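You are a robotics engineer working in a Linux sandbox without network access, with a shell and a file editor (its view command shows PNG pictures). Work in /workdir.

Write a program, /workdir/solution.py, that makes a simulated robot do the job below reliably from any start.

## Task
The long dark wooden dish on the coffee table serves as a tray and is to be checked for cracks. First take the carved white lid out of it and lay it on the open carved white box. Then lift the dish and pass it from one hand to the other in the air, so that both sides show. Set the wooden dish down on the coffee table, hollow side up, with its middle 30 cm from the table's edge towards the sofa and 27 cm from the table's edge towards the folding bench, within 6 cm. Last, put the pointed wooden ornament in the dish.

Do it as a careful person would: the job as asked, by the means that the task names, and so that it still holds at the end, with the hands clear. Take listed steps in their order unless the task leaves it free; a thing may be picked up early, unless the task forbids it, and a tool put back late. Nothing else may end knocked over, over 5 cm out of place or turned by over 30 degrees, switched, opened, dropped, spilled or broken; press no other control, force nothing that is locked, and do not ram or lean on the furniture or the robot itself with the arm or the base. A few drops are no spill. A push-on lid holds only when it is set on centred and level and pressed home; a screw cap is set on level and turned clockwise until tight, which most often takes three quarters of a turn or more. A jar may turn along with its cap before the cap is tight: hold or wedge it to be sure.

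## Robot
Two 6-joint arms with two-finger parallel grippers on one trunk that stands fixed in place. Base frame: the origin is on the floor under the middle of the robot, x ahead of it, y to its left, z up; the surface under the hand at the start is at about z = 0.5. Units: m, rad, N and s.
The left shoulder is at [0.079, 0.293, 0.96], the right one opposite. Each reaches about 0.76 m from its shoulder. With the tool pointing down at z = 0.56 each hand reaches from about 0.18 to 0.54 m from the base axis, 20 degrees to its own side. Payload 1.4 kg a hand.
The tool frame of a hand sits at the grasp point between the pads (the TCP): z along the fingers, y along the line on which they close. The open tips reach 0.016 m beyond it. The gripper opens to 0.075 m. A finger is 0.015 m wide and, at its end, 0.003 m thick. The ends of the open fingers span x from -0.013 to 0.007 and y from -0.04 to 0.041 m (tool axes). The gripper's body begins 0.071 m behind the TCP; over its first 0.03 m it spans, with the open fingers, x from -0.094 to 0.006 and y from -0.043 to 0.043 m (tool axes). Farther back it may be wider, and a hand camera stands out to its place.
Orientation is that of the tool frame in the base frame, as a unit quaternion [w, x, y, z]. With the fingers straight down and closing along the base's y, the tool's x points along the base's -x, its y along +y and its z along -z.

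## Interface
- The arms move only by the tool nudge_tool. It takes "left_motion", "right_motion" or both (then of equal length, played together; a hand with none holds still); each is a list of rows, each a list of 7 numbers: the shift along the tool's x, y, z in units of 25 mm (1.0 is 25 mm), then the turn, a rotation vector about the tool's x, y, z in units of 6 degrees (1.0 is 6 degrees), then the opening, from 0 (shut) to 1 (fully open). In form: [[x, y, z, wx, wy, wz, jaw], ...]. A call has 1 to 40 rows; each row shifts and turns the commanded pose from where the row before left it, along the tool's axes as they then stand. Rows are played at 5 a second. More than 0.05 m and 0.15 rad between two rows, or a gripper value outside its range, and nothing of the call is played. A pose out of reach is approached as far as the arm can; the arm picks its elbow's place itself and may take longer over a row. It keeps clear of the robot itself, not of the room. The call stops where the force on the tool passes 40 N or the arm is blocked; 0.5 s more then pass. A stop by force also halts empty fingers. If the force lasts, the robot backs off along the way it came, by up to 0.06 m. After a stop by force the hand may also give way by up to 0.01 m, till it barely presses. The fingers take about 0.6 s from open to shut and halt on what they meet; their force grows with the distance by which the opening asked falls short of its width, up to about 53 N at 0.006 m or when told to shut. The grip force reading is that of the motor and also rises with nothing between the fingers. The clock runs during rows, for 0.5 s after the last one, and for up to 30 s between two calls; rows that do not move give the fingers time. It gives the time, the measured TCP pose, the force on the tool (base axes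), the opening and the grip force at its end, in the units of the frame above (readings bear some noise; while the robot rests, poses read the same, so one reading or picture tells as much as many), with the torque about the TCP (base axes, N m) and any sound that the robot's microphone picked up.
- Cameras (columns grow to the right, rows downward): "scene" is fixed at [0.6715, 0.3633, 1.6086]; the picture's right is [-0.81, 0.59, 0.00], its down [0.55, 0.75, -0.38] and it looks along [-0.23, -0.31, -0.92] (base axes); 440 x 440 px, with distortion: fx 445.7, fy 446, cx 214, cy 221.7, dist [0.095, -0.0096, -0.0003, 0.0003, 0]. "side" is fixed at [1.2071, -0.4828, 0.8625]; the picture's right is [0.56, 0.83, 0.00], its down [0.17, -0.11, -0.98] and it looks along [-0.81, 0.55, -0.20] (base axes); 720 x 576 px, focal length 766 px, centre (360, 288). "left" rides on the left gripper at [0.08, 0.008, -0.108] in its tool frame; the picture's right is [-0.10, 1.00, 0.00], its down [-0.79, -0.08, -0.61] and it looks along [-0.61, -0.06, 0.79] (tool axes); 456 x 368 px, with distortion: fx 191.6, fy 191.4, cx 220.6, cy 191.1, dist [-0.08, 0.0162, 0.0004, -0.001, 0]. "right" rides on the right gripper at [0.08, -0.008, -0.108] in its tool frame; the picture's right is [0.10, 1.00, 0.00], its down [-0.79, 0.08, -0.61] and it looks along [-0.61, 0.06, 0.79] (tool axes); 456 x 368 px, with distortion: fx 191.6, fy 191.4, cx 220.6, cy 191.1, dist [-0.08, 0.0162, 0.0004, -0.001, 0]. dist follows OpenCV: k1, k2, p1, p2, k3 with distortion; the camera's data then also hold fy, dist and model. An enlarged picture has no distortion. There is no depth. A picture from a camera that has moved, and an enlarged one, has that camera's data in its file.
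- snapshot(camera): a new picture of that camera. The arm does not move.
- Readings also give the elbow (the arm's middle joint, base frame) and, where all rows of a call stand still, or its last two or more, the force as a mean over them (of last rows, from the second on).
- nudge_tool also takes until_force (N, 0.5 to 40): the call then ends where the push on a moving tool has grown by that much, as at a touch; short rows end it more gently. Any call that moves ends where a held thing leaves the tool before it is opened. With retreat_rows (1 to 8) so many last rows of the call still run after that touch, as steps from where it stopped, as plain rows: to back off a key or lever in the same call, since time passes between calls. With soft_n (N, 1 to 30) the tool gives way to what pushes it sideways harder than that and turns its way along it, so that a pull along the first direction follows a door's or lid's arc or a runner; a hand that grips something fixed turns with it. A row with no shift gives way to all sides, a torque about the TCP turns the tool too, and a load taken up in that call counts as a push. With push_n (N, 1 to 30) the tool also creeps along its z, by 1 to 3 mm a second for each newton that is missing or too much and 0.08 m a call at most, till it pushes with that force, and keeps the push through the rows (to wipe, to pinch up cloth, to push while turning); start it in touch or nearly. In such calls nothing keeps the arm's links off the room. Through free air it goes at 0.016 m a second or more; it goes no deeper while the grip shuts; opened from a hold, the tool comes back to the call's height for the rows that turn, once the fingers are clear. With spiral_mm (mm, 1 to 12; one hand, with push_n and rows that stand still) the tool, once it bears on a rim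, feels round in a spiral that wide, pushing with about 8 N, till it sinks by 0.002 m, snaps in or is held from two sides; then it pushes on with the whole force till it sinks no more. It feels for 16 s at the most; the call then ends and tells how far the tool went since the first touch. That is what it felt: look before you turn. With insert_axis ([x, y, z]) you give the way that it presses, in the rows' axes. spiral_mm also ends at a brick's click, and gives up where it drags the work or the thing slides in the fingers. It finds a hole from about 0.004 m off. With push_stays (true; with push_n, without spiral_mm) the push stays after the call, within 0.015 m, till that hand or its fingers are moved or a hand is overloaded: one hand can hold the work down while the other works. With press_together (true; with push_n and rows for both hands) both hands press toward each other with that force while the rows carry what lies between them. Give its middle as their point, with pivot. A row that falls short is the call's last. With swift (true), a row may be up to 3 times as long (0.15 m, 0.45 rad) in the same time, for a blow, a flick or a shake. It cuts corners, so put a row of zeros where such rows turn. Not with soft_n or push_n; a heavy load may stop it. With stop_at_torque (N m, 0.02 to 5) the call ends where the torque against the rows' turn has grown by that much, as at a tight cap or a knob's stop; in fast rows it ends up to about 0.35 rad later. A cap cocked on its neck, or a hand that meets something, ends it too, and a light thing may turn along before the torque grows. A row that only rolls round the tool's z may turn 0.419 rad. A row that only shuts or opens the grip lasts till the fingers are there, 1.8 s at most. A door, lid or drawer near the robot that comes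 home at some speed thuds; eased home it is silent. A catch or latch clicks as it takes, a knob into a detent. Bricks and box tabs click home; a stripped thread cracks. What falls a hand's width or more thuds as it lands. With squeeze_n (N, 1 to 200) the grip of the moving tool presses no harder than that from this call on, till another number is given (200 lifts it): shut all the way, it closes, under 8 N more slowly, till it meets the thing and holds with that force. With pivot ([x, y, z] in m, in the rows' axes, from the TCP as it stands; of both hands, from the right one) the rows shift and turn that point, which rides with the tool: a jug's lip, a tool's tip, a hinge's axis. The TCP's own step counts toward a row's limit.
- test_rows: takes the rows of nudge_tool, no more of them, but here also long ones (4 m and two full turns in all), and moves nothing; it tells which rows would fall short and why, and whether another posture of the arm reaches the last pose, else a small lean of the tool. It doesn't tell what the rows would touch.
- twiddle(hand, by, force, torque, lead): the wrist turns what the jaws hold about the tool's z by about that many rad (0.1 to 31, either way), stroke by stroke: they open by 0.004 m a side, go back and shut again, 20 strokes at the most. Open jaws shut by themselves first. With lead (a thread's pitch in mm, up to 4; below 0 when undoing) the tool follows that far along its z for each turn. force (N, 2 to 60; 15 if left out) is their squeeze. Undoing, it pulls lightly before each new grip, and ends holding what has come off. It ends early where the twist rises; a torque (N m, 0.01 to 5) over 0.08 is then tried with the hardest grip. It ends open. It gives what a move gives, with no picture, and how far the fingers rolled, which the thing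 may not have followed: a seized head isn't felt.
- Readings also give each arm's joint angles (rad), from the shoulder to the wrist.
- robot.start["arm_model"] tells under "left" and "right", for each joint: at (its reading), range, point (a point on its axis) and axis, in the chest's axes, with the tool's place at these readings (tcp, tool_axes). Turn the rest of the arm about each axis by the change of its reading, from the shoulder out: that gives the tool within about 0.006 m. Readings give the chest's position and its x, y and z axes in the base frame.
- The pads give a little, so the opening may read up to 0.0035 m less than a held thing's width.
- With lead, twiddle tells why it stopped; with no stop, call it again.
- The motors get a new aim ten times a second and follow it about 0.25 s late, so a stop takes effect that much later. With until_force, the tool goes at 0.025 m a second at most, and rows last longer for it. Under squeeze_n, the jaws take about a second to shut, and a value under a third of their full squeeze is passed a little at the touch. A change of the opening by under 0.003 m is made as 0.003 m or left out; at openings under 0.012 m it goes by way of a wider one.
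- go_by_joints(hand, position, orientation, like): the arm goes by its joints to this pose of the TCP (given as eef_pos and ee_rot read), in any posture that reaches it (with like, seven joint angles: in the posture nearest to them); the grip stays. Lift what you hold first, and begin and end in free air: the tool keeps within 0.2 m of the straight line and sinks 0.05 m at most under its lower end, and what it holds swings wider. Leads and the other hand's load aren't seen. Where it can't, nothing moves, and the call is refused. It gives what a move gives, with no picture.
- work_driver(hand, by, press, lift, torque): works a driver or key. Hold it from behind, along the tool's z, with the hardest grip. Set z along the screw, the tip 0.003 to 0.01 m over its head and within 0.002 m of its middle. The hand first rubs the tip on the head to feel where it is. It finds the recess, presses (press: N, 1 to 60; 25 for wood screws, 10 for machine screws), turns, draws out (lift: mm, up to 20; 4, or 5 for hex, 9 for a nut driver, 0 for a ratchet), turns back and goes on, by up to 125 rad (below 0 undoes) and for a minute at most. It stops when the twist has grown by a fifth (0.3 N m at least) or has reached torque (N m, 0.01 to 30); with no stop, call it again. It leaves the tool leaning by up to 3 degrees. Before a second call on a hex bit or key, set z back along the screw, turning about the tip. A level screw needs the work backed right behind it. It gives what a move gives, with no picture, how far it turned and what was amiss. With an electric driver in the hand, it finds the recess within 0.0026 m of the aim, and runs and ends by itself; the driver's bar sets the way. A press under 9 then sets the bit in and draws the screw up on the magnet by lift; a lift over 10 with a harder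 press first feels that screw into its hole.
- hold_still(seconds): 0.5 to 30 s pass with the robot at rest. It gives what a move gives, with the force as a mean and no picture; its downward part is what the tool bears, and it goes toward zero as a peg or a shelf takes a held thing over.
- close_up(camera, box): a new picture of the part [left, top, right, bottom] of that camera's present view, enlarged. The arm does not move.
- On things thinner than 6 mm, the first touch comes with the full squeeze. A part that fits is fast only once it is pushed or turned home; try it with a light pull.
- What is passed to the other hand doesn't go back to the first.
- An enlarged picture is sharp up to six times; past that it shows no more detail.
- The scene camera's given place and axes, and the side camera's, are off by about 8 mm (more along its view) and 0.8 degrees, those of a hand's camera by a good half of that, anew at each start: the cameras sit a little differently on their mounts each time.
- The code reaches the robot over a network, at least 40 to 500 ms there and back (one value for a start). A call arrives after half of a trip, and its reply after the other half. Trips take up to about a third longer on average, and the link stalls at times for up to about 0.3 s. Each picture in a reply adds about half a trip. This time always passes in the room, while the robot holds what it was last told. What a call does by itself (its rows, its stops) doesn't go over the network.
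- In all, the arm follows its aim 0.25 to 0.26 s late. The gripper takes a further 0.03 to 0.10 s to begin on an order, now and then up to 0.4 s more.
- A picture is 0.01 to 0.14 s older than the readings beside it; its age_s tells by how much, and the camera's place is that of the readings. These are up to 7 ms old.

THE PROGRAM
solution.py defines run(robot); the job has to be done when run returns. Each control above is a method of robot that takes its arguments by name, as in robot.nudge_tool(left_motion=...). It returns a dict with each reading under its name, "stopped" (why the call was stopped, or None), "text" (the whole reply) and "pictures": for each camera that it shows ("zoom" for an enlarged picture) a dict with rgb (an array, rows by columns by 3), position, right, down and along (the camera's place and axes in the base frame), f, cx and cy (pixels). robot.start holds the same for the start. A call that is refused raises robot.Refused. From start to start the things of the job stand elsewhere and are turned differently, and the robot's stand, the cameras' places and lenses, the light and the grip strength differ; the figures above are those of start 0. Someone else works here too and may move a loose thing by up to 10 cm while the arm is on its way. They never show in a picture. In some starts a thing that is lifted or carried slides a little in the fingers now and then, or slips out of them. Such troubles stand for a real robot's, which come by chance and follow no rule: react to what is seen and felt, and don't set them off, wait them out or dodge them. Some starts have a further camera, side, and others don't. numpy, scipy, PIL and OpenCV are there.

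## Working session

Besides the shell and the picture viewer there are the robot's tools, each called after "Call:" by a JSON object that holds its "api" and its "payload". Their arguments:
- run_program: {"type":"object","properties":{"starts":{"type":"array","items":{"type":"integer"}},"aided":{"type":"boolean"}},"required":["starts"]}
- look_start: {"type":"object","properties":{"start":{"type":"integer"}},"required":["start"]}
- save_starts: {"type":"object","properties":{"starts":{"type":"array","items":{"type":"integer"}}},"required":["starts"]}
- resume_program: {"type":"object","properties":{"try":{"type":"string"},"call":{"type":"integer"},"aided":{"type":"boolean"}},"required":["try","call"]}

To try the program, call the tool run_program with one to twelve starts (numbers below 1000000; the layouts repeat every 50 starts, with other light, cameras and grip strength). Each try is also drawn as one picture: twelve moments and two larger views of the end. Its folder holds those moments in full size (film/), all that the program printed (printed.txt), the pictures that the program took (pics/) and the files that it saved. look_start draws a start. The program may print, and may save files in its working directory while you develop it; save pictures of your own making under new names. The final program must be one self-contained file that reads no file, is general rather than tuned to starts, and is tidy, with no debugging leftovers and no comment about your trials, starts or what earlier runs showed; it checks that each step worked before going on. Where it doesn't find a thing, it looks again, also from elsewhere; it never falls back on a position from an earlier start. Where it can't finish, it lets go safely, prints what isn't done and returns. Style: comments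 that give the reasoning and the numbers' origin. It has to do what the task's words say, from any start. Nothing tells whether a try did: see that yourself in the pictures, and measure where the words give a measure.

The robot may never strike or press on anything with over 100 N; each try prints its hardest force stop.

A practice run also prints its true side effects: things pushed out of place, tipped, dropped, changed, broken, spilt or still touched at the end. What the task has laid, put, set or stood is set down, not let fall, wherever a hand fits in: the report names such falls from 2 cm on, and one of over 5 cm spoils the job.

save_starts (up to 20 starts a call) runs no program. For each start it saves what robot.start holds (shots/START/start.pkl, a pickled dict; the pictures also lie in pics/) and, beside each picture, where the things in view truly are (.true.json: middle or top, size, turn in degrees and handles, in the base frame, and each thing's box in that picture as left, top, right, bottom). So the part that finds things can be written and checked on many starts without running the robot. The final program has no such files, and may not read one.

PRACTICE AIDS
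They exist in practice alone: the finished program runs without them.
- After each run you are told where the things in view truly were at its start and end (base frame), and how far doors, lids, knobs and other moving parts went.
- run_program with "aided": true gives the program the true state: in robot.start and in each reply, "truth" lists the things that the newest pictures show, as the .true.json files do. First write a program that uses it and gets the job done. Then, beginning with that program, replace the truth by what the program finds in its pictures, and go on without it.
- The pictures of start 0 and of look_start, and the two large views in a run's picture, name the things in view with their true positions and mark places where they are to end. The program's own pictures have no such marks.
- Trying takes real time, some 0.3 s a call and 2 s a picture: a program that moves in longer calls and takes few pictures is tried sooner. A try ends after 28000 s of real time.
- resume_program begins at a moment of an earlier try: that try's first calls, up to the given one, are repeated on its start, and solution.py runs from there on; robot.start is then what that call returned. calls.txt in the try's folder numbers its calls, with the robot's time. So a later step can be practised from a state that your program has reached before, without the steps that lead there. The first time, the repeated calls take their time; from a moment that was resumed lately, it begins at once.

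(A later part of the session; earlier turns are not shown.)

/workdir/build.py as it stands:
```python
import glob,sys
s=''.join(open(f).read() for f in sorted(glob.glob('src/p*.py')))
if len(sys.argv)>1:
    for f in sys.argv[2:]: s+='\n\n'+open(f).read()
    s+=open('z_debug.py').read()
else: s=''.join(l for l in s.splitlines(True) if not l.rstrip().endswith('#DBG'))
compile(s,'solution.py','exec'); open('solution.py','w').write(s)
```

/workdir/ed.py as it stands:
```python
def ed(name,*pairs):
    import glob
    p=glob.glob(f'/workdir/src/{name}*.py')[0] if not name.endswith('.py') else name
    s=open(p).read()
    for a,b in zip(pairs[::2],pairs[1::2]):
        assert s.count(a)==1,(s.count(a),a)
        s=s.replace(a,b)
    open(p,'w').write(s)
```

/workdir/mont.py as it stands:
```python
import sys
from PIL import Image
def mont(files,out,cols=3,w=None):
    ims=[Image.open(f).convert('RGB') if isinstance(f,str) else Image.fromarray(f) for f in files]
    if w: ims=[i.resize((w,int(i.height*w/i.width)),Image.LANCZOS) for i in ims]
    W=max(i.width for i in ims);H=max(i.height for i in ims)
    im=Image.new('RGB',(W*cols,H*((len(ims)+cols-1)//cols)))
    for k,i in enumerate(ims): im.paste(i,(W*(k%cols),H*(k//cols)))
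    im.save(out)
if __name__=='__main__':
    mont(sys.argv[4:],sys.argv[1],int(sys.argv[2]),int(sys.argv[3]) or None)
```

Call:
{"api": "run_program", "payload": {"starts": [400,402,405,414,423,434]}}

```text
start 400: the program ran to its end; ended at 355 s after 218 calls; force stops 0; side effects: none; picture: runs/053_start400/film.png
truly, at the start (base frame, m): carved lid middle [0.545, -0.125, 0.535], turned -90.0 degrees; carved box middle [0.445, 0.101, 0.541], turned -79.0 degrees; wooden dish middle [0.545, -0.125, 0.546], turned -120.0 degrees; coffee table top [0.47, 0.38, 0.5], turned -90.0 degrees; wooden ornament middle [0.682, 0.157, 0.571], turned 158.0 degrees; glass lid middle [0.414, -0.03, 0.628], turned -90.0 degrees; glass coaster middle [0.447, 0.101, 0.526], turned -80.0 degrees; glass coaster middle [0.447, 0.102, 0.521], turned -81.0 degrees; glass coaster middle [0.447, 0.101, 0.516], turned -80.0 degrees; glass coaster middle [0.447, 0.102, 0.511], turned -82.0 degrees; coaster stand middle [0.447, 0.102, 0.523], turned -81.0 degrees; jar candle middle [0.414, -0.03, 0.562], turned 148.0 degrees
truly, at the end (base frame, m): carved lid middle [0.443, 0.103, 0.559], turned -169.0 degrees; carved box middle [0.442, 0.101, 0.541], turned -79.0 degrees; wooden dish middle [0.492, 0.376, 0.546], turned -132.0 degrees; coffee table top [0.47, 0.38, 0.5], turned -90.0 degrees; wooden ornament middle [0.49, 0.379, 0.6], turned 138.0 degrees
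Setback: imitated slip of the lid
Setback: imitated slip of the ornament
Done.

start 402: the program ran to its end; ended at 812 s after 327 calls; force stops 0; side effects: none; picture: runs/053_start402/film.png
truly, at the start (base frame, m): carved lid middle [0.495, -0.125, 0.535], turned -90.0 degrees; carved box middle [0.395, 0.101, 0.541], turned -79.0 degrees; wooden dish middle [0.495, -0.125, 0.546], turned -120.0 degrees; coffee table top [0.42, 0.38, 0.5], turned -90.0 degrees; wooden ornament middle [0.565, 0.184, 0.571], turned -172.0 degrees; glass lid middle [0.364, -0.03, 0.628], turned -90.0 degrees; jar candle middle [0.364, -0.03, 0.562], turned 148.0 degrees; glass coaster middle [0.397, 0.101, 0.526], turned -80.0 degrees; glass coaster middle [0.397, 0.102, 0.521], turned -81.0 degrees; glass coaster middle [0.397, 0.101, 0.516], turned -80.0 degrees; glass coaster middle [0.397, 0.102, 0.511], turned -82.0 degrees; coaster stand middle [0.397, 0.102, 0.523], turned -81.0 degrees
truly, at the end (base frame, m): carved lid middle [0.387, 0.102, 0.556], turned -78.0 degrees; carved box middle [0.387, 0.103, 0.541], turned -78.0 degrees; wooden dish middle [0.452, 0.381, 0.546], turned -110.0 degrees; coffee table top [0.42, 0.38, 0.5], turned -90.0 degrees; wooden ornament middle [0.451, 0.381, 0.6], turned 161.0 degrees
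Setback: imitated slip of the lid
Setback: imitated slip of the ornament
Setback: the left hand missed the ornament
Setback: the left hand missed the ornament
Setback: the ornament is not seen where it was
Setback: the left arm was stopped: stopped in row 5 (left hand): the held thing left the tool; the commanded pose is now the measured one
Done.

start 405: the program ran to its end; ended at 380 s after 214 calls; force stops 0; side effects: none; picture: runs/053_start405/film.png
truly, at the start (base frame, m): carved lid middle [0.495, -0.175, 0.535], turned -90.0 degrees; carved box middle [0.395, 0.051, 0.541], turned -79.0 degrees; wooden dish middle [0.495, -0.175, 0.546], turned -120.0 degrees; coffee table top [0.42, 0.33, 0.5], turned -90.0 degrees; wooden ornament middle [0.527, 0.122, 0.571], turned -23.0 degrees; glass lid middle [0.364, -0.08, 0.628], turned -90.0 degrees; glass coaster middle [0.397, 0.051, 0.526], turned -80.0 degrees; glass coaster middle [0.397, 0.052, 0.521], turned -81.0 degrees; glass coaster middle [0.397, 0.051, 0.516], turned -80.0 degrees; glass coaster middle [0.397, 0.052, 0.511], turned -82.0 degrees; coaster stand middle [0.397, 0.052, 0.523], turned -81.0 degrees; jar candle middle [0.364, -0.08, 0.562], turned 148.0 degrees
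truly, at the end (base frame, m): carved lid middle [0.394, 0.053, 0.559], turned -79.0 degrees; carved box middle [0.397, 0.05, 0.541], turned -79.0 degrees; wooden dish middle [0.44, 0.316, 0.546], turned -143.0 degrees; coffee table top [0.42, 0.33, 0.5], turned -90.0 degrees; wooden ornament middle [0.443, 0.316, 0.6], turned -54.0 degrees
Setback: imitated slip of the lid
Setback: imitated slip of the ornament
Done.

start 414: the program ran to its end; ended at 787 s after 324 calls; force stops 0; side effects: none; picture: runs/053_start414/film.png
truly, at the start (base frame, m): carved lid middle [0.545, -0.175, 0.535], turned -90.0 degrees; carved box middle [0.445, 0.051, 0.541], turned -79.0 degrees; wooden dish middle [0.545, -0.175, 0.546], turned -120.0 degrees; coffee table top [0.47, 0.33, 0.5], turned -90.0 degrees; wooden ornament middle [0.634, 0.21, 0.571], turned -51.0 degrees; glass lid middle [0.414, -0.08, 0.628], turned -90.0 degrees; glass coaster middle [0.447, 0.051, 0.526], turned -80.0 degrees; glass coaster middle [0.447, 0.052, 0.521], turned -81.0 degrees; glass coaster middle [0.447, 0.051, 0.516], turned -80.0 degrees; glass coaster middle [0.447, 0.052, 0.511], turned -82.0 degrees; coaster stand middle [0.447, 0.052, 0.523], turned -81.0 degrees; jar candle middle [0.414, -0.08, 0.562], turned 148.0 degrees
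truly, at the end (base frame, m): carved lid middle [0.444, 0.051, 0.556], turned -78.0 degrees; carved box middle [0.445, 0.051, 0.541], turned -79.0 degrees; wooden dish middle [0.484, 0.32, 0.546], turned -147.0 degrees; coffee table top [0.47, 0.33, 0.5], turned -90.0 degrees; wooden ornament middle [0.485, 0.316, 0.6], turned -59.0 degrees
Setback: imitated slip of the lid
Setback: imitated slip of the ornament
Setback: the dish is not seen where it was
Done.

start 423: the program ran to its end; ended at 380 s after 213 calls; force stops 0; side effects: none; picture: runs/053_start423/film.png
truly, at the start (base frame, m): carved lid middle [0.495, -0.175, 0.535], turned -90.0 degrees; carved box middle [0.395, 0.051, 0.541], turned -79.0 degrees; wooden dish middle [0.495, -0.175, 0.546], turned -120.0 degrees; coffee table top [0.42, 0.33, 0.5], turned -90.0 degrees; wooden ornament middle [0.538, 0.249, 0.571], turned -14.0 degrees; glass lid middle [0.364, -0.08, 0.628], turned -90.0 degrees; jar candle middle [0.364, -0.08, 0.562], turned 148.0 degrees; glass coaster middle [0.397, 0.051, 0.526], turned -80.0 degrees; glass coaster middle [0.397, 0.052, 0.521], turned -81.0 degrees; glass coaster middle [0.397, 0.051, 0.516], turned -80.0 degrees; glass coaster middle [0.397, 0.052, 0.511], turned -82.0 degrees; coaster stand middle [0.397, 0.052, 0.523], turned -81.0 degrees
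truly, at the end (base frame, m): carved lid middle [0.383, 0.059, 0.558], turned -77.0 degrees; carved box middle [0.385, 0.055, 0.541], turned -78.0 degrees; wooden dish middle [0.424, 0.322, 0.546], turned -127.0 degrees; coffee table top [0.42, 0.33, 0.5], turned -90.0 degrees; wooden ornament middle [0.43, 0.315, 0.548], turned 145.0 degrees
Setback: imitated slip of the lid
Setback: imitated slip of the ornament
Done.

start 434: the program ran to its end; ended at 413 s after 206 calls; force stops 0; side effects: none; picture: runs/053_start434/film.png
truly, at the start (base frame, m): carved lid middle [0.545, -0.225, 0.535], turned -90.0 degrees; carved box middle [0.445, 0.001, 0.541], turned -79.0 degrees; wooden dish middle [0.545, -0.225, 0.546], turned -120.0 degrees; coffee table top [0.47, 0.28, 0.5], turned -90.0 degrees; wooden ornament middle [0.524, 0.176, 0.571], turned 12.0 degrees; glass lid middle [0.414, -0.13, 0.628], turned -90.0 degrees; jar candle middle [0.414, -0.13, 0.562], turned 148.0 degrees; glass coaster middle [0.447, 0.001, 0.526], turned -80.0 degrees; glass coaster middle [0.447, 0.002, 0.521], turned -81.0 degrees; glass coaster middle [0.447, 0.001, 0.516], turned -80.0 degrees; glass coaster middle [0.447, 0.002, 0.511], turned -82.0 degrees; coaster stand middle [0.447, 0.002, 0.523], turned -81.0 degrees
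truly, at the end (base frame, m): carved lid middle [0.44, 0.005, 0.557], turned -79.0 degrees; carved box middle [0.439, 0.003, 0.541], turned -79.0 degrees; wooden dish middle [0.494, 0.271, 0.546], turned -161.0 degrees; coffee table top [0.47, 0.28, 0.5], turned -90.0 degrees; wooden ornament middle [0.496, 0.272, 0.6], turned -70.0 degrees
Setback: imitated slip of the lid
Setback: imitated slip of the ornament
Done.
```

```bash
cd /workdir && for s in 402 414 423; do echo "== $s"; grep -E "room|IMITATED|height|STOPPED|Setback|ornament plan|drag" runs/053_start$s/dbg.txt | sed -E 's/ +/ /g; s/\[ /[/g; s/candle[^|]*\|//' | cut -c1-190; done
```

```text
== 402
[10] room dish [506. -118. 500.] 60 | lid [506. -118. 533.] 0 | box [407. 108. 529.] 11 |  ornament [575. 189. 499.] -169 | 
[31] IMITATED SLIP lid
[41] room dish [506. -118. 500.] 60 | box [407. 108. 529.] 11 |  ornament [575. 189. 499.] -169 | lid [406. 106. 556.] 12 | 
[56] height 0.005
[68] room dish [506. -118. 500.] 60 | box [406. 106. 529.] 12 |  ornament [575. 189. 499.] -169 | lid [400. 109. 556.] 12 | 
[127] room box [400. 109. 529.] 12 |  ornament [575. 189. 499.] -169 | lid [400. 109. 556.] 12 | dish [469. 383. 500.] -111 | 
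[127] ornament plan left tilt 21 (0.025, 0.035)
[146] height 0.02
[147] IMITATED SLIP ornament
[156] room box [400. 109. 529.] 12 |  lid [400. 109. 556.] 12 | dish [465. 385. 500.] -110 | ornament [531. 422. 538.] 4 lean 12 | 
[156] ornament plan left tilt 0 (0.025, 0.035)
[172] room box [400. 109. 529.] 12 |  lid [400. 109. 556.] 12 | dish [465. 385. 500.] -110 | ornament [531. 421. 538.] 4 lean 12 | 
[172] ornament plan left tilt 0 (0.025, 0.035)
[188] room box [400. 109. 529.] 12 |  lid [400. 109. 556.] 12 | dish [465. 385. 500.] -110 | ornament [532. 421. 538.] 4 lean 12 | 
[188] ornament plan left tilt 21 (0.025, 0.035)
[197] room box [400. 109. 529.] 12 |  lid [400. 109. 556.] 12 | dish [465. 385. 500.] -110 | ornament [483. 460. 516.] 46 lean 90 | 
[197] drag left [562.9 386.7 547.7 -13.7 159.5 2.4] [-0.0111 -0.1596 0. ]
[217] room box [400. 109. 529.] 12 |  lid [400. 110. 556.] 12 | dish [465. 385. 500.] -110 | ornament [509. 446. 516.] 46 lean 90 | 
[217] drag left [585.8 374.9 546.7 -123.5 107.6 -19. ] [-0.0026 -0.0399 0. ]
[237] room box [400. 110. 529.] 12 |  lid [400. 109. 556.] 12 | dish [465. 386. 500.] -110 | ornament [602. 469. 514.] -26 lean 90 | 
[237] drag left [555.7 367. 545.4 -10.8 159.7 1.9] [-0.0006 -0.06 0. ]
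[256] room box [400. 109. 529.] 12 |  lid [400. 109. 556.] 12 | dish [464. 386. 500.] -109 | ornament [604. 423. 513.] -25 lean 90 | 
[256] ornament plan left tilt 84 (0.055, 0.069)
[266] STOPPED stopped in row 5 (left hand): the held thing left the tool; the commanded pose is now the measured one
[273] room box [400. 109. 529.] 12 |  lid [400. 110. 556.] 12 | dish [464. 386. 500.] -110 | ornament [646. 423. 515.] -44 lean 90 | 
[273] drag left [569.8 340. 546.1 -6.3 159.9 1.1] [-0.0527 -0.1511 0. ]
[291] room box [400. 110. 529.] 12 |  lid [400. 109. 556.] 12 | dish [464. 386. 500.] -110 | ornament [610. 282. 512.] -44 lean 89 | 
[291] ornament plan left tilt 54 (0.055, 0.069)
[327] room box [400. 109. 529.] 12 |  lid [400. 110. 556.] 12 | dish [464. 385. 500.] -110 | ornament [465. 384. 528.] 162 lean 3 | 
== 414
[10] room dish [512. -189. 500.] 59 | lid [512. -188. 534.] 0 | box [413. 41. 529.] 10 |  ornament [606. 199. 500.] -50 | 
[27] IMITATED SLIP lid
[37] room dish [512. -189. 500.] 59 | box [413. 41. 529.] 10 |  ornament [606. 199. 500.] -50 | lid [420. 44. 556.] 10 | 
[52] height 0.005
[63] room dish [512. -189. 500.] 59 | box [420. 44. 529.] 10 |  ornament [606. 199. 500.] -50 | lid [415. 42. 556.] 10 | 
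[117] room box [415. 42. 529.] 10 |  ornament [610. 197. 500.] 133 | lid [415. 42. 556.] 10 | dish [461. 304. 500.] -144 | 
[117] ornament plan left tilt 49 (0.025, 0.035)
[133] height 0.04
[134] IMITATED SLIP ornament
[143] room box [415. 42. 529.] 10 |  lid [415. 42. 556.] 10 | dish [456. 312. 500.] 33 | ornament [561. 247. 514.] 156 lean 90 | 
[143] drag left [507.1 153. 545.2 -97.4 135.3 -23.8] [-0.0385 -0.0108 0. ]
[163] room box [415. 42. 529.] 10 |  lid [415. 42. 556.] 10 | dish [456. 311. 500.] 33 | ornament [553. 236. 514.] 152 lean 89 | 
[163] drag left [529.1 219.5 542.5 111.2 94.2 34.3] [0.0478 0.0362 0. ]
[183] room box [415. 42. 529.] 10 |  lid [415. 42. 556.] 10 | dish [456. 311. 500.] 33 | ornament [580. 251. 514.] 153 lean 90 | 
[183] drag left [521.4 159.2 545.3 -98.7 134.1 -23.6] [-0.039 -0.009 0. ]
[203] room box [415. 42. 529.] 10 |  lid [415. 42. 556.] 10 | dish [456. 311. 500.] 33 | ornament [578. 240. 515.] 150 lean 90 | 
[203] drag left [513.9 151.2 545.7 -97.4 135.2 -23.8] [-0.0394 -0.0067 0. ]
[223] room box [415. 42. 529.] 10 |  lid [415. 42. 556.] 10 | dish [456. 311. 500.] 33 | ornament [566. 216. 516.] 134 lean 90 | 
[223] ornament plan left tilt 84 (0.055, 0.069)
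[268] room box [415. 42. 529.] 10 |  lid [413. 42. 556.] 12 | dish [456. 311. 500.] 33 | ornament [566. 215. 515.] 132 lean 90 | 
[268] drag left [542.3 204.2 545.7 126.2 104.1 18.4] [0.0236 0.0551 0. ]
[289] room box [413. 42. 529.] 12 |  lid [413. 42. 556.] 12 | dish [456. 311. 500.] 33 | ornament [581. 248. 514.] 140 lean 90 | 
[289] ornament plan left tilt 54 (0.055, 0.069)
[324] room box [413. 42. 529.] 12 |  lid [413. 42. 556.] 12 | dish [456. 311. 500.] 33 | ornament [458. 307. 528.] -59 | 
== 423
[10] room dish [509. -183. 500.] 61 | lid [509. -182. 534.] 1 | box [406. 45. 529.] 12 |  ornament [550. 246. 500.] -14 | 
[27] IMITATED SLIP lid
[37] room dish [509. -183. 500.] 61 | box [406. 45. 529.] 12 |  ornament [550. 246. 500.] -14 | lid [406. 46. 556.] 13 | 
[52] height 0.005
[66] room dish [509. -183. 500.] 61 | box [406. 46. 529.] 13 |  ornament [550. 246. 500.] -14 | lid [394. 51. 556.] 13 | 
[81] height 0.005
[95] room dish [509. -183. 500.] 61 | box [406. 46. 529.] 13 |  ornament [550. 246. 500.] -13 | lid [394. 53. 556.] 13 | 
[150] room box [394. 53. 529.] 13 |  ornament [550. 246. 500.] -13 | lid [394. 53. 556.] 13 | dish [438. 315. 500.] 56 | 
[150] ornament plan left tilt 14 (0.025, 0.035)
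[170] height 0.02
[171] IMITATED SLIP ornament
[180] room box [394. 53. 529.] 13 |  lid [394. 53. 556.] 13 | dish [437. 316. 500.] 56 | ornament [470. 237. 515.] 77 lean 90 | 
[180] ornament plan left tilt 96 (0.055, 0.069)
[213] room box [394. 53. 529.] 13 |  lid [394. 53. 556.] 13 | dish [432. 318. 500.] 54 | ornament [398. 254. 557.] 145 lean 96 | 
```

View /workdir/runs/053_start414/film.png

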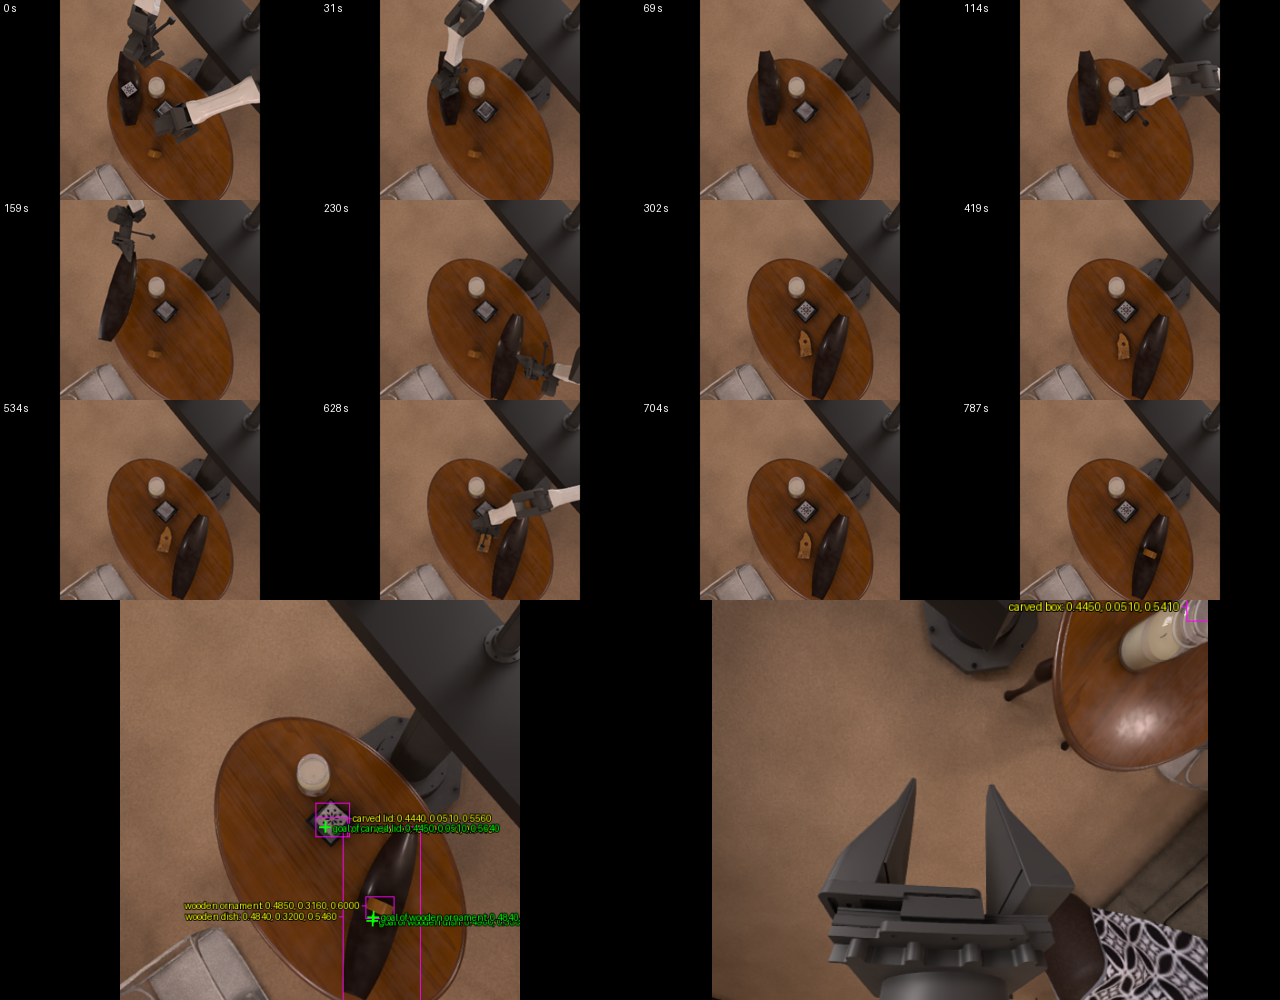

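```bash
cd /workdir && python - <<'E'
from ed import ed
ed('p8','''Three steps do the job if nothing goes amiss; 16 rounds
        leave each of them four more goes.''','''Three steps do the job if nothing goes amiss; 20 rounds
        leave each of them five more goes.''','reversed(range(16))','reversed(range(20))')
E
python build.py && grep -nE "say\(|show\(|side_view|DBG|RESUME|truth|open\(|imwrite|np\.save|pickle" solution.py; awk 'length>110' solution.py | wc -l; tail -45 solution.py; rm -rf src_054; cp -r src src_054
```

```text
0
                break
        arm.move(raised(tool, 0.03))
        arm.settle(raised(tool, 0.02))
        self.lower(arm, 0.045, 0.005)
        self.release(arm)
        self.back_off(arm)

    # ---- the whole

    def open_steps(self):
        """What the last look at the table shows to be left, in order. A thing that has fallen
        into its place may sit badly, so it is taken up again and set down."""
        steps = [("lid", self.lid_on_box(), self.lay_lid, "laid on the box"),
                 ("dish", self.passed, self.pass_dish, "passed from hand to hand"),
                 ("dish", self.dish_in_place(), self.move_dish, "set down at its place"),
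                 ("ornament", self.ornament_in_dish(), self.put_ornament, "put in the dish")]
        return [(step, f"the {name} has not been {what}") for name, done, step, what in steps
                if not done or (name in self.fallen and step != self.pass_dish)]

    def work(self):
        """Look, do the first open step, look again. That checks each step, and it makes good
        whatever slipped or was moved. Three steps do the job if nothing goes amiss; 20 rounds
        leave each of them five more goes. Returns what is not done."""
        lacking = ["nothing could be done"]
        for rounds_left in reversed(range(20)):
            try:
                if self.failures:
                    self.free_hands()
                self.survey()
                steps = self.open_steps()
                lacking = [lack for _, lack in steps]
                if not steps or not rounds_left:
                    break
                steps[0][0]()
                self.failures = 0
            except (Setback, ValueError, cv2.error) as setback:  # the latter: a fit that ran wild
                print("Setback:", setback)
                self.failures += 1
        self.let_go()
        return lacking + ["the dish has not been turned to show its underside"] * (not self.shown)


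def run(robot):
    lacking = Job(robot).work()
    print("Not done: " + "; ".join(lacking) if lacking else "Done.")
```

Call:
{"api": "run_program", "payload": {"starts": [40,41,42,43,44,45,46,47,48,49]}}

```text
start 40: the program ran to its end; ended at 242 s after 127 calls; force stops 0; side effects: none; picture: runs/054_start40/film.png
truly, at the start (base frame, m): carved lid middle [0.495, -0.175, 0.535], turned -90.0 degrees; carved box middle [0.395, 0.051, 0.541], turned -79.0 degrees; wooden dish middle [0.495, -0.175, 0.546], turned -120.0 degrees; coffee table top [0.42, 0.33, 0.5], turned -90.0 degrees; wooden ornament middle [0.568, 0.11, 0.571], turned 5.0 degrees; glass lid middle [0.364, -0.08, 0.628], turned -90.0 degrees; glass coaster middle [0.397, 0.051, 0.526], turned -80.0 degrees; glass coaster middle [0.397, 0.052, 0.521], turned -81.0 degrees; jar candle middle [0.364, -0.08, 0.562], turned 148.0 degrees; glass coaster middle [0.397, 0.051, 0.516], turned -80.0 degrees; glass coaster middle [0.397, 0.052, 0.511], turned -82.0 degrees; coaster stand middle [0.397, 0.052, 0.523], turned -81.0 degrees
truly, at the end (base frame, m): carved lid middle [0.393, 0.051, 0.557], turned -79.0 degrees; carved box middle [0.395, 0.051, 0.541], turned -79.0 degrees; wooden dish middle [0.459, 0.321, 0.546], turned -123.0 degrees; coffee table top [0.42, 0.33, 0.5], turned -90.0 degrees; wooden ornament middle [0.462, 0.32, 0.6], turned -33.0 degrees
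Done.

start 41: the program ran to its end; ended at 238 s after 126 calls; force stops 0; side effects: none; picture: runs/054_start41/film.png
truly, at the start (base frame, m): carved lid middle [0.495, -0.175, 0.535], turned -90.0 degrees; carved box middle [0.395, 0.051, 0.541], turned -79.0 degrees; wooden dish middle [0.495, -0.175, 0.546], turned -120.0 degrees; coffee table top [0.42, 0.33, 0.5], turned -90.0 degrees; wooden ornament middle [0.461, 0.214, 0.571], turned 31.0 degrees; glass lid middle [0.364, -0.08, 0.628], turned -90.0 degrees; jar candle middle [0.364, -0.08, 0.562], turned 148.0 degrees; glass coaster middle [0.397, 0.051, 0.526], turned -80.0 degrees; glass coaster middle [0.397, 0.052, 0.521], turned -81.0 degrees; glass coaster middle [0.397, 0.051, 0.516], turned -80.0 degrees; glass coaster middle [0.397, 0.052, 0.511], turned -82.0 degrees; coaster stand middle [0.397, 0.052, 0.523], turned -81.0 degrees
truly, at the end (base frame, m): carved lid middle [0.394, 0.05, 0.557], turned -79.0 degrees; carved box middle [0.395, 0.05, 0.541], turned -79.0 degrees; wooden dish middle [0.438, 0.33, 0.546], turned -141.0 degrees; coffee table top [0.42, 0.33, 0.5], turned -90.0 degrees; wooden ornament middle [0.439, 0.328, 0.6], turned -54.0 degrees
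Done.

start 42: the program ran to its end; ended at 263 s after 135 calls; force stops 0; side effects: none; picture: runs/054_start42/film.png
truly, at the start (base frame, m): carved lid middle [0.545, -0.125, 0.535], turned -90.0 degrees; carved box middle [0.445, 0.101, 0.541], turned -79.0 degrees; wooden dish middle [0.545, -0.125, 0.546], turned -120.0 degrees; coffee table top [0.47, 0.38, 0.5], turned -90.0 degrees; wooden ornament middle [0.481, 0.25, 0.571], turned 106.0 degrees; glass lid middle [0.414, -0.03, 0.628], turned -90.0 degrees; glass coaster middle [0.447, 0.101, 0.526], turned -80.0 degrees; glass coaster middle [0.447, 0.102, 0.521], turned -81.0 degrees; glass coaster middle [0.447, 0.101, 0.516], turned -80.0 degrees; glass coaster middle [0.447, 0.102, 0.511], turned -82.0 degrees; coaster stand middle [0.447, 0.102, 0.523], turned -81.0 degrees; jar candle middle [0.414, -0.03, 0.562], turned 148.0 degrees
truly, at the end (base frame, m): carved lid middle [0.442, 0.098, 0.558], turned -76.0 degrees; carved box middle [0.445, 0.1, 0.541], turned -78.0 degrees; wooden dish middle [0.477, 0.374, 0.546], turned -161.0 degrees; coffee table top [0.47, 0.38, 0.5], turned -90.0 degrees; wooden ornament middle [0.478, 0.377, 0.6], turned 108.0 degrees
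Done.

start 43: the program ran to its end; ended at 208 s after 125 calls; force stops 0; side effects: none; picture: runs/054_start43/film.png
truly, at the start (base frame, m): carved lid middle [0.495, -0.175, 0.535], turned -90.0 degrees; carved box middle [0.395, 0.051, 0.541], turned -79.0 degrees; wooden dish middle [0.495, -0.175, 0.546], turned -120.0 degrees; coffee table top [0.42, 0.33, 0.5], turned -90.0 degrees; wooden ornament middle [0.595, 0.196, 0.571], turned -66.0 degrees; glass lid middle [0.364, -0.08, 0.628], turned -90.0 degrees; jar candle middle [0.364, -0.08, 0.562], turned 148.0 degrees; glass coaster middle [0.397, 0.051, 0.526], turned -80.0 degrees; glass coaster middle [0.397, 0.052, 0.521], turned -81.0 degrees; glass coaster middle [0.397, 0.051, 0.516], turned -80.0 degrees; glass coaster middle [0.397, 0.052, 0.511], turned -82.0 degrees; coaster stand middle [0.397, 0.052, 0.523], turned -81.0 degrees
truly, at the end (base frame, m): carved lid middle [0.394, 0.049, 0.556], turned -79.0 degrees; carved box middle [0.395, 0.05, 0.541], turned -79.0 degrees; wooden dish middle [0.431, 0.314, 0.546], turned -142.0 degrees; coffee table top [0.42, 0.33, 0.5], turned -90.0 degrees; wooden ornament middle [0.434, 0.313, 0.6], turned -54.0 degrees
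Done.

start 44: the program ran to its end; ended at 372 s after 231 calls; force stops 0; side effects: none; picture: runs/054_start44/film.png
truly, at the start (base frame, m): carved lid middle [0.495, -0.125, 0.535], turned -90.0 degrees; carved box middle [0.395, 0.101, 0.541], turned -79.0 degrees; wooden dish middle [0.495, -0.125, 0.546], turned -120.0 degrees; coffee table top [0.42, 0.38, 0.5], turned -90.0 degrees; wooden ornament middle [0.555, 0.231, 0.571], turned 19.0 degrees; glass lid middle [0.364, -0.03, 0.628], turned -90.0 degrees; jar candle middle [0.364, -0.03, 0.562], turned 148.0 degrees; glass coaster middle [0.397, 0.101, 0.526], turned -80.0 degrees; glass coaster middle [0.397, 0.102, 0.521], turned -81.0 degrees; glass coaster middle [0.397, 0.101, 0.516], turned -80.0 degrees; glass coaster middle [0.397, 0.102, 0.511], turned -82.0 degrees; coaster stand middle [0.397, 0.102, 0.523], turned -81.0 degrees
truly, at the end (base frame, m): carved lid middle [0.393, 0.101, 0.557], turned -79.0 degrees; carved box middle [0.395, 0.101, 0.541], turned -79.0 degrees; wooden dish middle [0.438, 0.354, 0.546], turned -133.0 degrees; coffee table top [0.42, 0.38, 0.5], turned -90.0 degrees; wooden ornament middle [0.441, 0.354, 0.6], turned -44.0 degrees
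Setback: the right arm was stopped: stopped in row 5 (right hand): the held thing left the tool; the commanded pose is now the measured one
Setback: the right arm was stopped: stopped in row 9 (right hand): the held thing left the tool; the commanded pose is now the measured one
Setback: a finger keeps landing on the lid
Setback: the right arm was stopped: stopped in row 6 (right hand): the held thing left the tool; the commanded pose is now the measured one
Done.

start 45: the program ran to its end; ended at 253 s after 133 calls; force stops 0; side effects: none; picture: runs/054_start45/film.png
truly, at the start (base frame, m): carved lid middle [0.495, -0.125, 0.535], turned -90.0 degrees; carved box middle [0.395, 0.101, 0.541], turned -79.0 degrees; wooden dish middle [0.495, -0.125, 0.546], turned -120.0 degrees; coffee table top [0.42, 0.38, 0.5], turned -90.0 degrees; wooden ornament middle [0.471, 0.234, 0.571], turned 18.0 degrees; glass lid middle [0.364, -0.03, 0.628], turned -90.0 degrees; jar candle middle [0.364, -0.03, 0.562], turned 148.0 degrees; glass coaster middle [0.397, 0.101, 0.526], turned -80.0 degrees; glass coaster middle [0.397, 0.102, 0.521], turned -81.0 degrees; glass coaster middle [0.397, 0.101, 0.516], turned -80.0 degrees; glass coaster middle [0.397, 0.102, 0.511], turned -82.0 degrees; coaster stand middle [0.397, 0.102, 0.523], turned -81.0 degrees
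truly, at the end (base frame, m): carved lid middle [0.396, 0.101, 0.556], turned -80.0 degrees; carved box middle [0.395, 0.101, 0.541], turned -79.0 degrees; wooden dish middle [0.451, 0.373, 0.546], turned -142.0 degrees; coffee table top [0.42, 0.38, 0.5], turned -90.0 degrees; wooden ornament middle [0.453, 0.373, 0.6], turned -52.0 degrees
Done.

start 46: the program ran to its end; ended at 246 s after 133 calls; force stops 0; side effects: none; picture: runs/054_start46/film.png
truly, at the start (base frame, m): carved lid middle [0.495, -0.175, 0.535], turned -90.0 degrees; carved box middle [0.395, 0.051, 0.541], turned -79.0 degrees; wooden dish middle [0.495, -0.175, 0.546], turned -120.0 degrees; coffee table top [0.42, 0.33, 0.5], turned -90.0 degrees; wooden ornament middle [0.445, 0.214, 0.571], turned 76.0 degrees; glass lid middle [0.364, -0.08, 0.628], turned -90.0 degrees; glass coaster middle [0.397, 0.051, 0.526], turned -80.0 degrees; glass coaster middle [0.397, 0.052, 0.521], turned -81.0 degrees; glass coaster middle [0.397, 0.051, 0.516], turned -80.0 degrees; jar candle middle [0.364, -0.08, 0.562], turned 148.0 degrees; glass coaster middle [0.397, 0.052, 0.511], turned -82.0 degrees; coaster stand middle [0.397, 0.052, 0.523], turned -81.0 degrees
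truly, at the end (base frame, m): carved lid middle [0.395, 0.051, 0.556], turned -79.0 degrees; carved box middle [0.395, 0.051, 0.541], turned -79.0 degrees; wooden dish middle [0.43, 0.317, 0.546], turned -173.0 degrees; coffee table top [0.42, 0.33, 0.5], turned -90.0 degrees; wooden ornament middle [0.432, 0.319, 0.6], turned 96.0 degrees
Done.

start 47: the program ran to its end; ended at 311 s after 183 calls; force stops 0; side effects: none; picture: runs/054_start47/film.png
truly, at the start (base frame, m): carved lid middle [0.495, -0.175, 0.535], turned -90.0 degrees; carved box middle [0.395, 0.051, 0.541], turned -79.0 degrees; wooden dish middle [0.495, -0.175, 0.546], turned -120.0 degrees; coffee table top [0.42, 0.33, 0.5], turned -90.0 degrees; wooden ornament middle [0.615, 0.213, 0.571], turned -88.0 degrees; glass lid middle [0.364, -0.08, 0.628], turned -90.0 degrees; glass coaster middle [0.397, 0.051, 0.526], turned -80.0 degrees; glass coaster middle [0.397, 0.052, 0.521], turned -81.0 degrees; glass coaster middle [0.397, 0.051, 0.516], turned -80.0 degrees; jar candle middle [0.364, -0.08, 0.562], turned 148.0 degrees; glass coaster middle [0.397, 0.052, 0.511], turned -82.0 degrees; coaster stand middle [0.397, 0.052, 0.523], turned -81.0 degrees
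truly, at the end (base frame, m): carved lid middle [0.395, 0.049, 0.556], turned -79.0 degrees; carved box middle [0.395, 0.051, 0.541], turned -79.0 degrees; wooden dish middle [0.433, 0.322, 0.546], turned -132.0 degrees; coffee table top [0.42, 0.33, 0.5], turned -90.0 degrees; wooden ornament middle [0.438, 0.321, 0.6], turned -42.0 degrees
Setback: the right arm was stopped: stopped in row 10 (right hand): the held thing left the tool; the commanded pose is now the measured one
Setback: the right arm was stopped: stopped in row 9 (right hand): the held thing left the tool; the commanded pose is now the measured one
Setback: the left arm was stopped: stopped in row 6 (left hand): the held thing left the tool; the commanded pose is now the measured one
Done.

start 48: the program ran to its end; ended at 296 s after 161 calls; force stops 0; side effects: none; picture: runs/054_start48/film.png
truly, at the start (base frame, m): carved lid middle [0.495, -0.175, 0.535], turned -90.0 degrees; carved box middle [0.395, 0.051, 0.541], turned -79.0 degrees; wooden dish middle [0.495, -0.175, 0.546], turned -120.0 degrees; coffee table top [0.42, 0.33, 0.5], turned -90.0 degrees; wooden ornament middle [0.582, 0.146, 0.571], turned -23.0 degrees; glass lid middle [0.364, -0.08, 0.628], turned -90.0 degrees; glass coaster middle [0.397, 0.051, 0.526], turned -80.0 degrees; jar candle middle [0.364, -0.08, 0.562], turned 148.0 degrees; glass coaster middle [0.397, 0.052, 0.521], turned -81.0 degrees; glass coaster middle [0.397, 0.051, 0.516], turned -80.0 degrees; glass coaster middle [0.397, 0.052, 0.511], turned -82.0 degrees; coaster stand middle [0.397, 0.052, 0.523], turned -81.0 degrees
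truly, at the end (base frame, m): carved lid middle [0.394, 0.05, 0.556], turned -79.0 degrees; carved box middle [0.395, 0.051, 0.541], turned -79.0 degrees; wooden dish middle [0.432, 0.32, 0.546], turned -141.0 degrees; coffee table top [0.42, 0.33, 0.5], turned -90.0 degrees; wooden ornament middle [0.437, 0.318, 0.6], turned -54.0 degrees
Setback: the dish is not seen where it was
Done.

start 49: the program ran to its end; ended at 233 s after 132 calls; force stops 0; side effects: none; picture: runs/054_start49/film.png
truly, at the start (base frame, m): carved lid middle [0.495, -0.175, 0.535], turned -90.0 degrees; carved box middle [0.395, 0.051, 0.541], turned -79.0 degrees; wooden dish middle [0.495, -0.175, 0.546], turned -120.0 degrees; coffee table top [0.42, 0.33, 0.5], turned -90.0 degrees; wooden ornament middle [0.509, 0.138, 0.571], turned -47.0 degrees; glass lid middle [0.364, -0.08, 0.628], turned -90.0 degrees; jar candle middle [0.364, -0.08, 0.562], turned 148.0 degrees; glass coaster middle [0.397, 0.051, 0.526], turned -80.0 degrees; glass coaster middle [0.397, 0.052, 0.521], turned -81.0 degrees; glass coaster middle [0.397, 0.051, 0.516], turned -80.0 degrees; glass coaster middle [0.397, 0.052, 0.511], turned -82.0 degrees; coaster stand middle [0.397, 0.052, 0.523], turned -81.0 degrees
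truly, at the end (base frame, m): carved lid middle [0.394, 0.051, 0.556], turned -79.0 degrees; carved box middle [0.395, 0.051, 0.541], turned -79.0 degrees; wooden dish middle [0.446, 0.314, 0.546], turned -141.0 degrees; coffee table top [0.42, 0.33, 0.5], turned -90.0 degrees; wooden ornament middle [0.449, 0.314, 0.6], turned -51.0 degrees
Done.
```

```bash
cd /workdir; python - <<'E'
import numpy as np
R={40:((.459,.321),(.42,.33),(.393,.051),(.395,.051),(.462,.32)),41:((.438,.33),(.42,.33),(.394,.05),(.395,.05),(.439,.328)),
42:((.477,.374),(.47,.38),(.442,.098),(.445,.1),(.478,.377)),43:((.431,.314),(.42,.33),(.394,.049),(.395,.05),(.434,.313)),
44:((.438,.354),(.42,.38),(.393,.101),(.395,.101),(.441,.354)),45:((.451,.373),(.42,.38),(.396,.101),(.395,.101),(.453,.373)),
46:((.43,.317),(.42,.33),(.395,.051),(.395,.051),(.432,.319)),47:((.433,.322),(.42,.33),(.395,.049),(.395,.051),(.438,.321)),
48:((.432,.32),(.42,.33),(.394,.05),(.395,.051),(.437,.318)),49:((.446,.314),(.42,.33),(.394,.051),(.395,.051),(.449,.314))}
for s,(d,t,l,b,o) in R.items():
    n=lambda a,b:round(1000*np.linalg.norm(np.subtract(a,b)))
    print(s,'dish off goal mm',n(d,np.add(t,(.02,0))),'lid off box',n(l,b),'ornament off dish middle',n(o,d))
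E
for s in 44 47 48; do echo "== $s"; awk '$4=="snapshot"{printf "%s@%ss ", $1,$2} END {print ""}' runs/054_start$s/calls.txt; ls runs/054_start$s/pics | grep 'scene.png' | tr '\n' ' '; echo; done; cmp solution.py runs/054_start40/solution.py && echo same
python mont.py v/m.png 6 250 $(for s in 44 47 48; do ls runs/054_start$s/pics/*scene.png | tail -n +4; done)
```

```text
40 dish off goal mm 21 lid off box 2 ornament off dish middle 3
41 dish off goal mm 2 lid off box 1 ornament off dish middle 2
42 dish off goal mm 14 lid off box 4 ornament off dish middle 3
43 dish off goal mm 18 lid off box 1 ornament off dish middle 3
44 dish off goal mm 26 lid off box 2 ornament off dish middle 3
45 dish off goal mm 13 lid off box 1 ornament off dish middle 2
46 dish off goal mm 16 lid off box 0 ornament off dish middle 3
47 dish off goal mm 11 lid off box 2 ornament off dish middle 5
48 dish off goal mm 13 lid off box 1 ornament off dish middle 5
49 dish off goal mm 17 lid off box 1 ornament off dish middle 3
== 44
5@8.3s 6@8.6s 26@41.4s 46@74.0s 73@111.3s 103@154.6s 133@204.6s 196@319.9s 228@371.4s 
000_scene.png 006_scene.png 007_scene.png 032_scene.png 057_scene.png 090_scene.png 125_scene.png 159_scene.png 230_scene.png 264_scene.png 
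== 47
5@7.7s 6@8.0s 23@37.9s 44@71.1s 77@122.5s 131@227.1s 147@257.9s 180@310.4s 
000_scene.png 006_scene.png 007_scene.png 028_scene.png 054_scene.png 095_scene.png 159_scene.png 177_scene.png 213_scene.png 
== 48
5@9.0s 6@9.5s 37@63.6s 92@177.5s 128@241.7s 158@294.5s 
000_scene.png 006_scene.png 007_scene.png 046_scene.png 114_scene.png 155_scene.png 188_scene.png 
same
```

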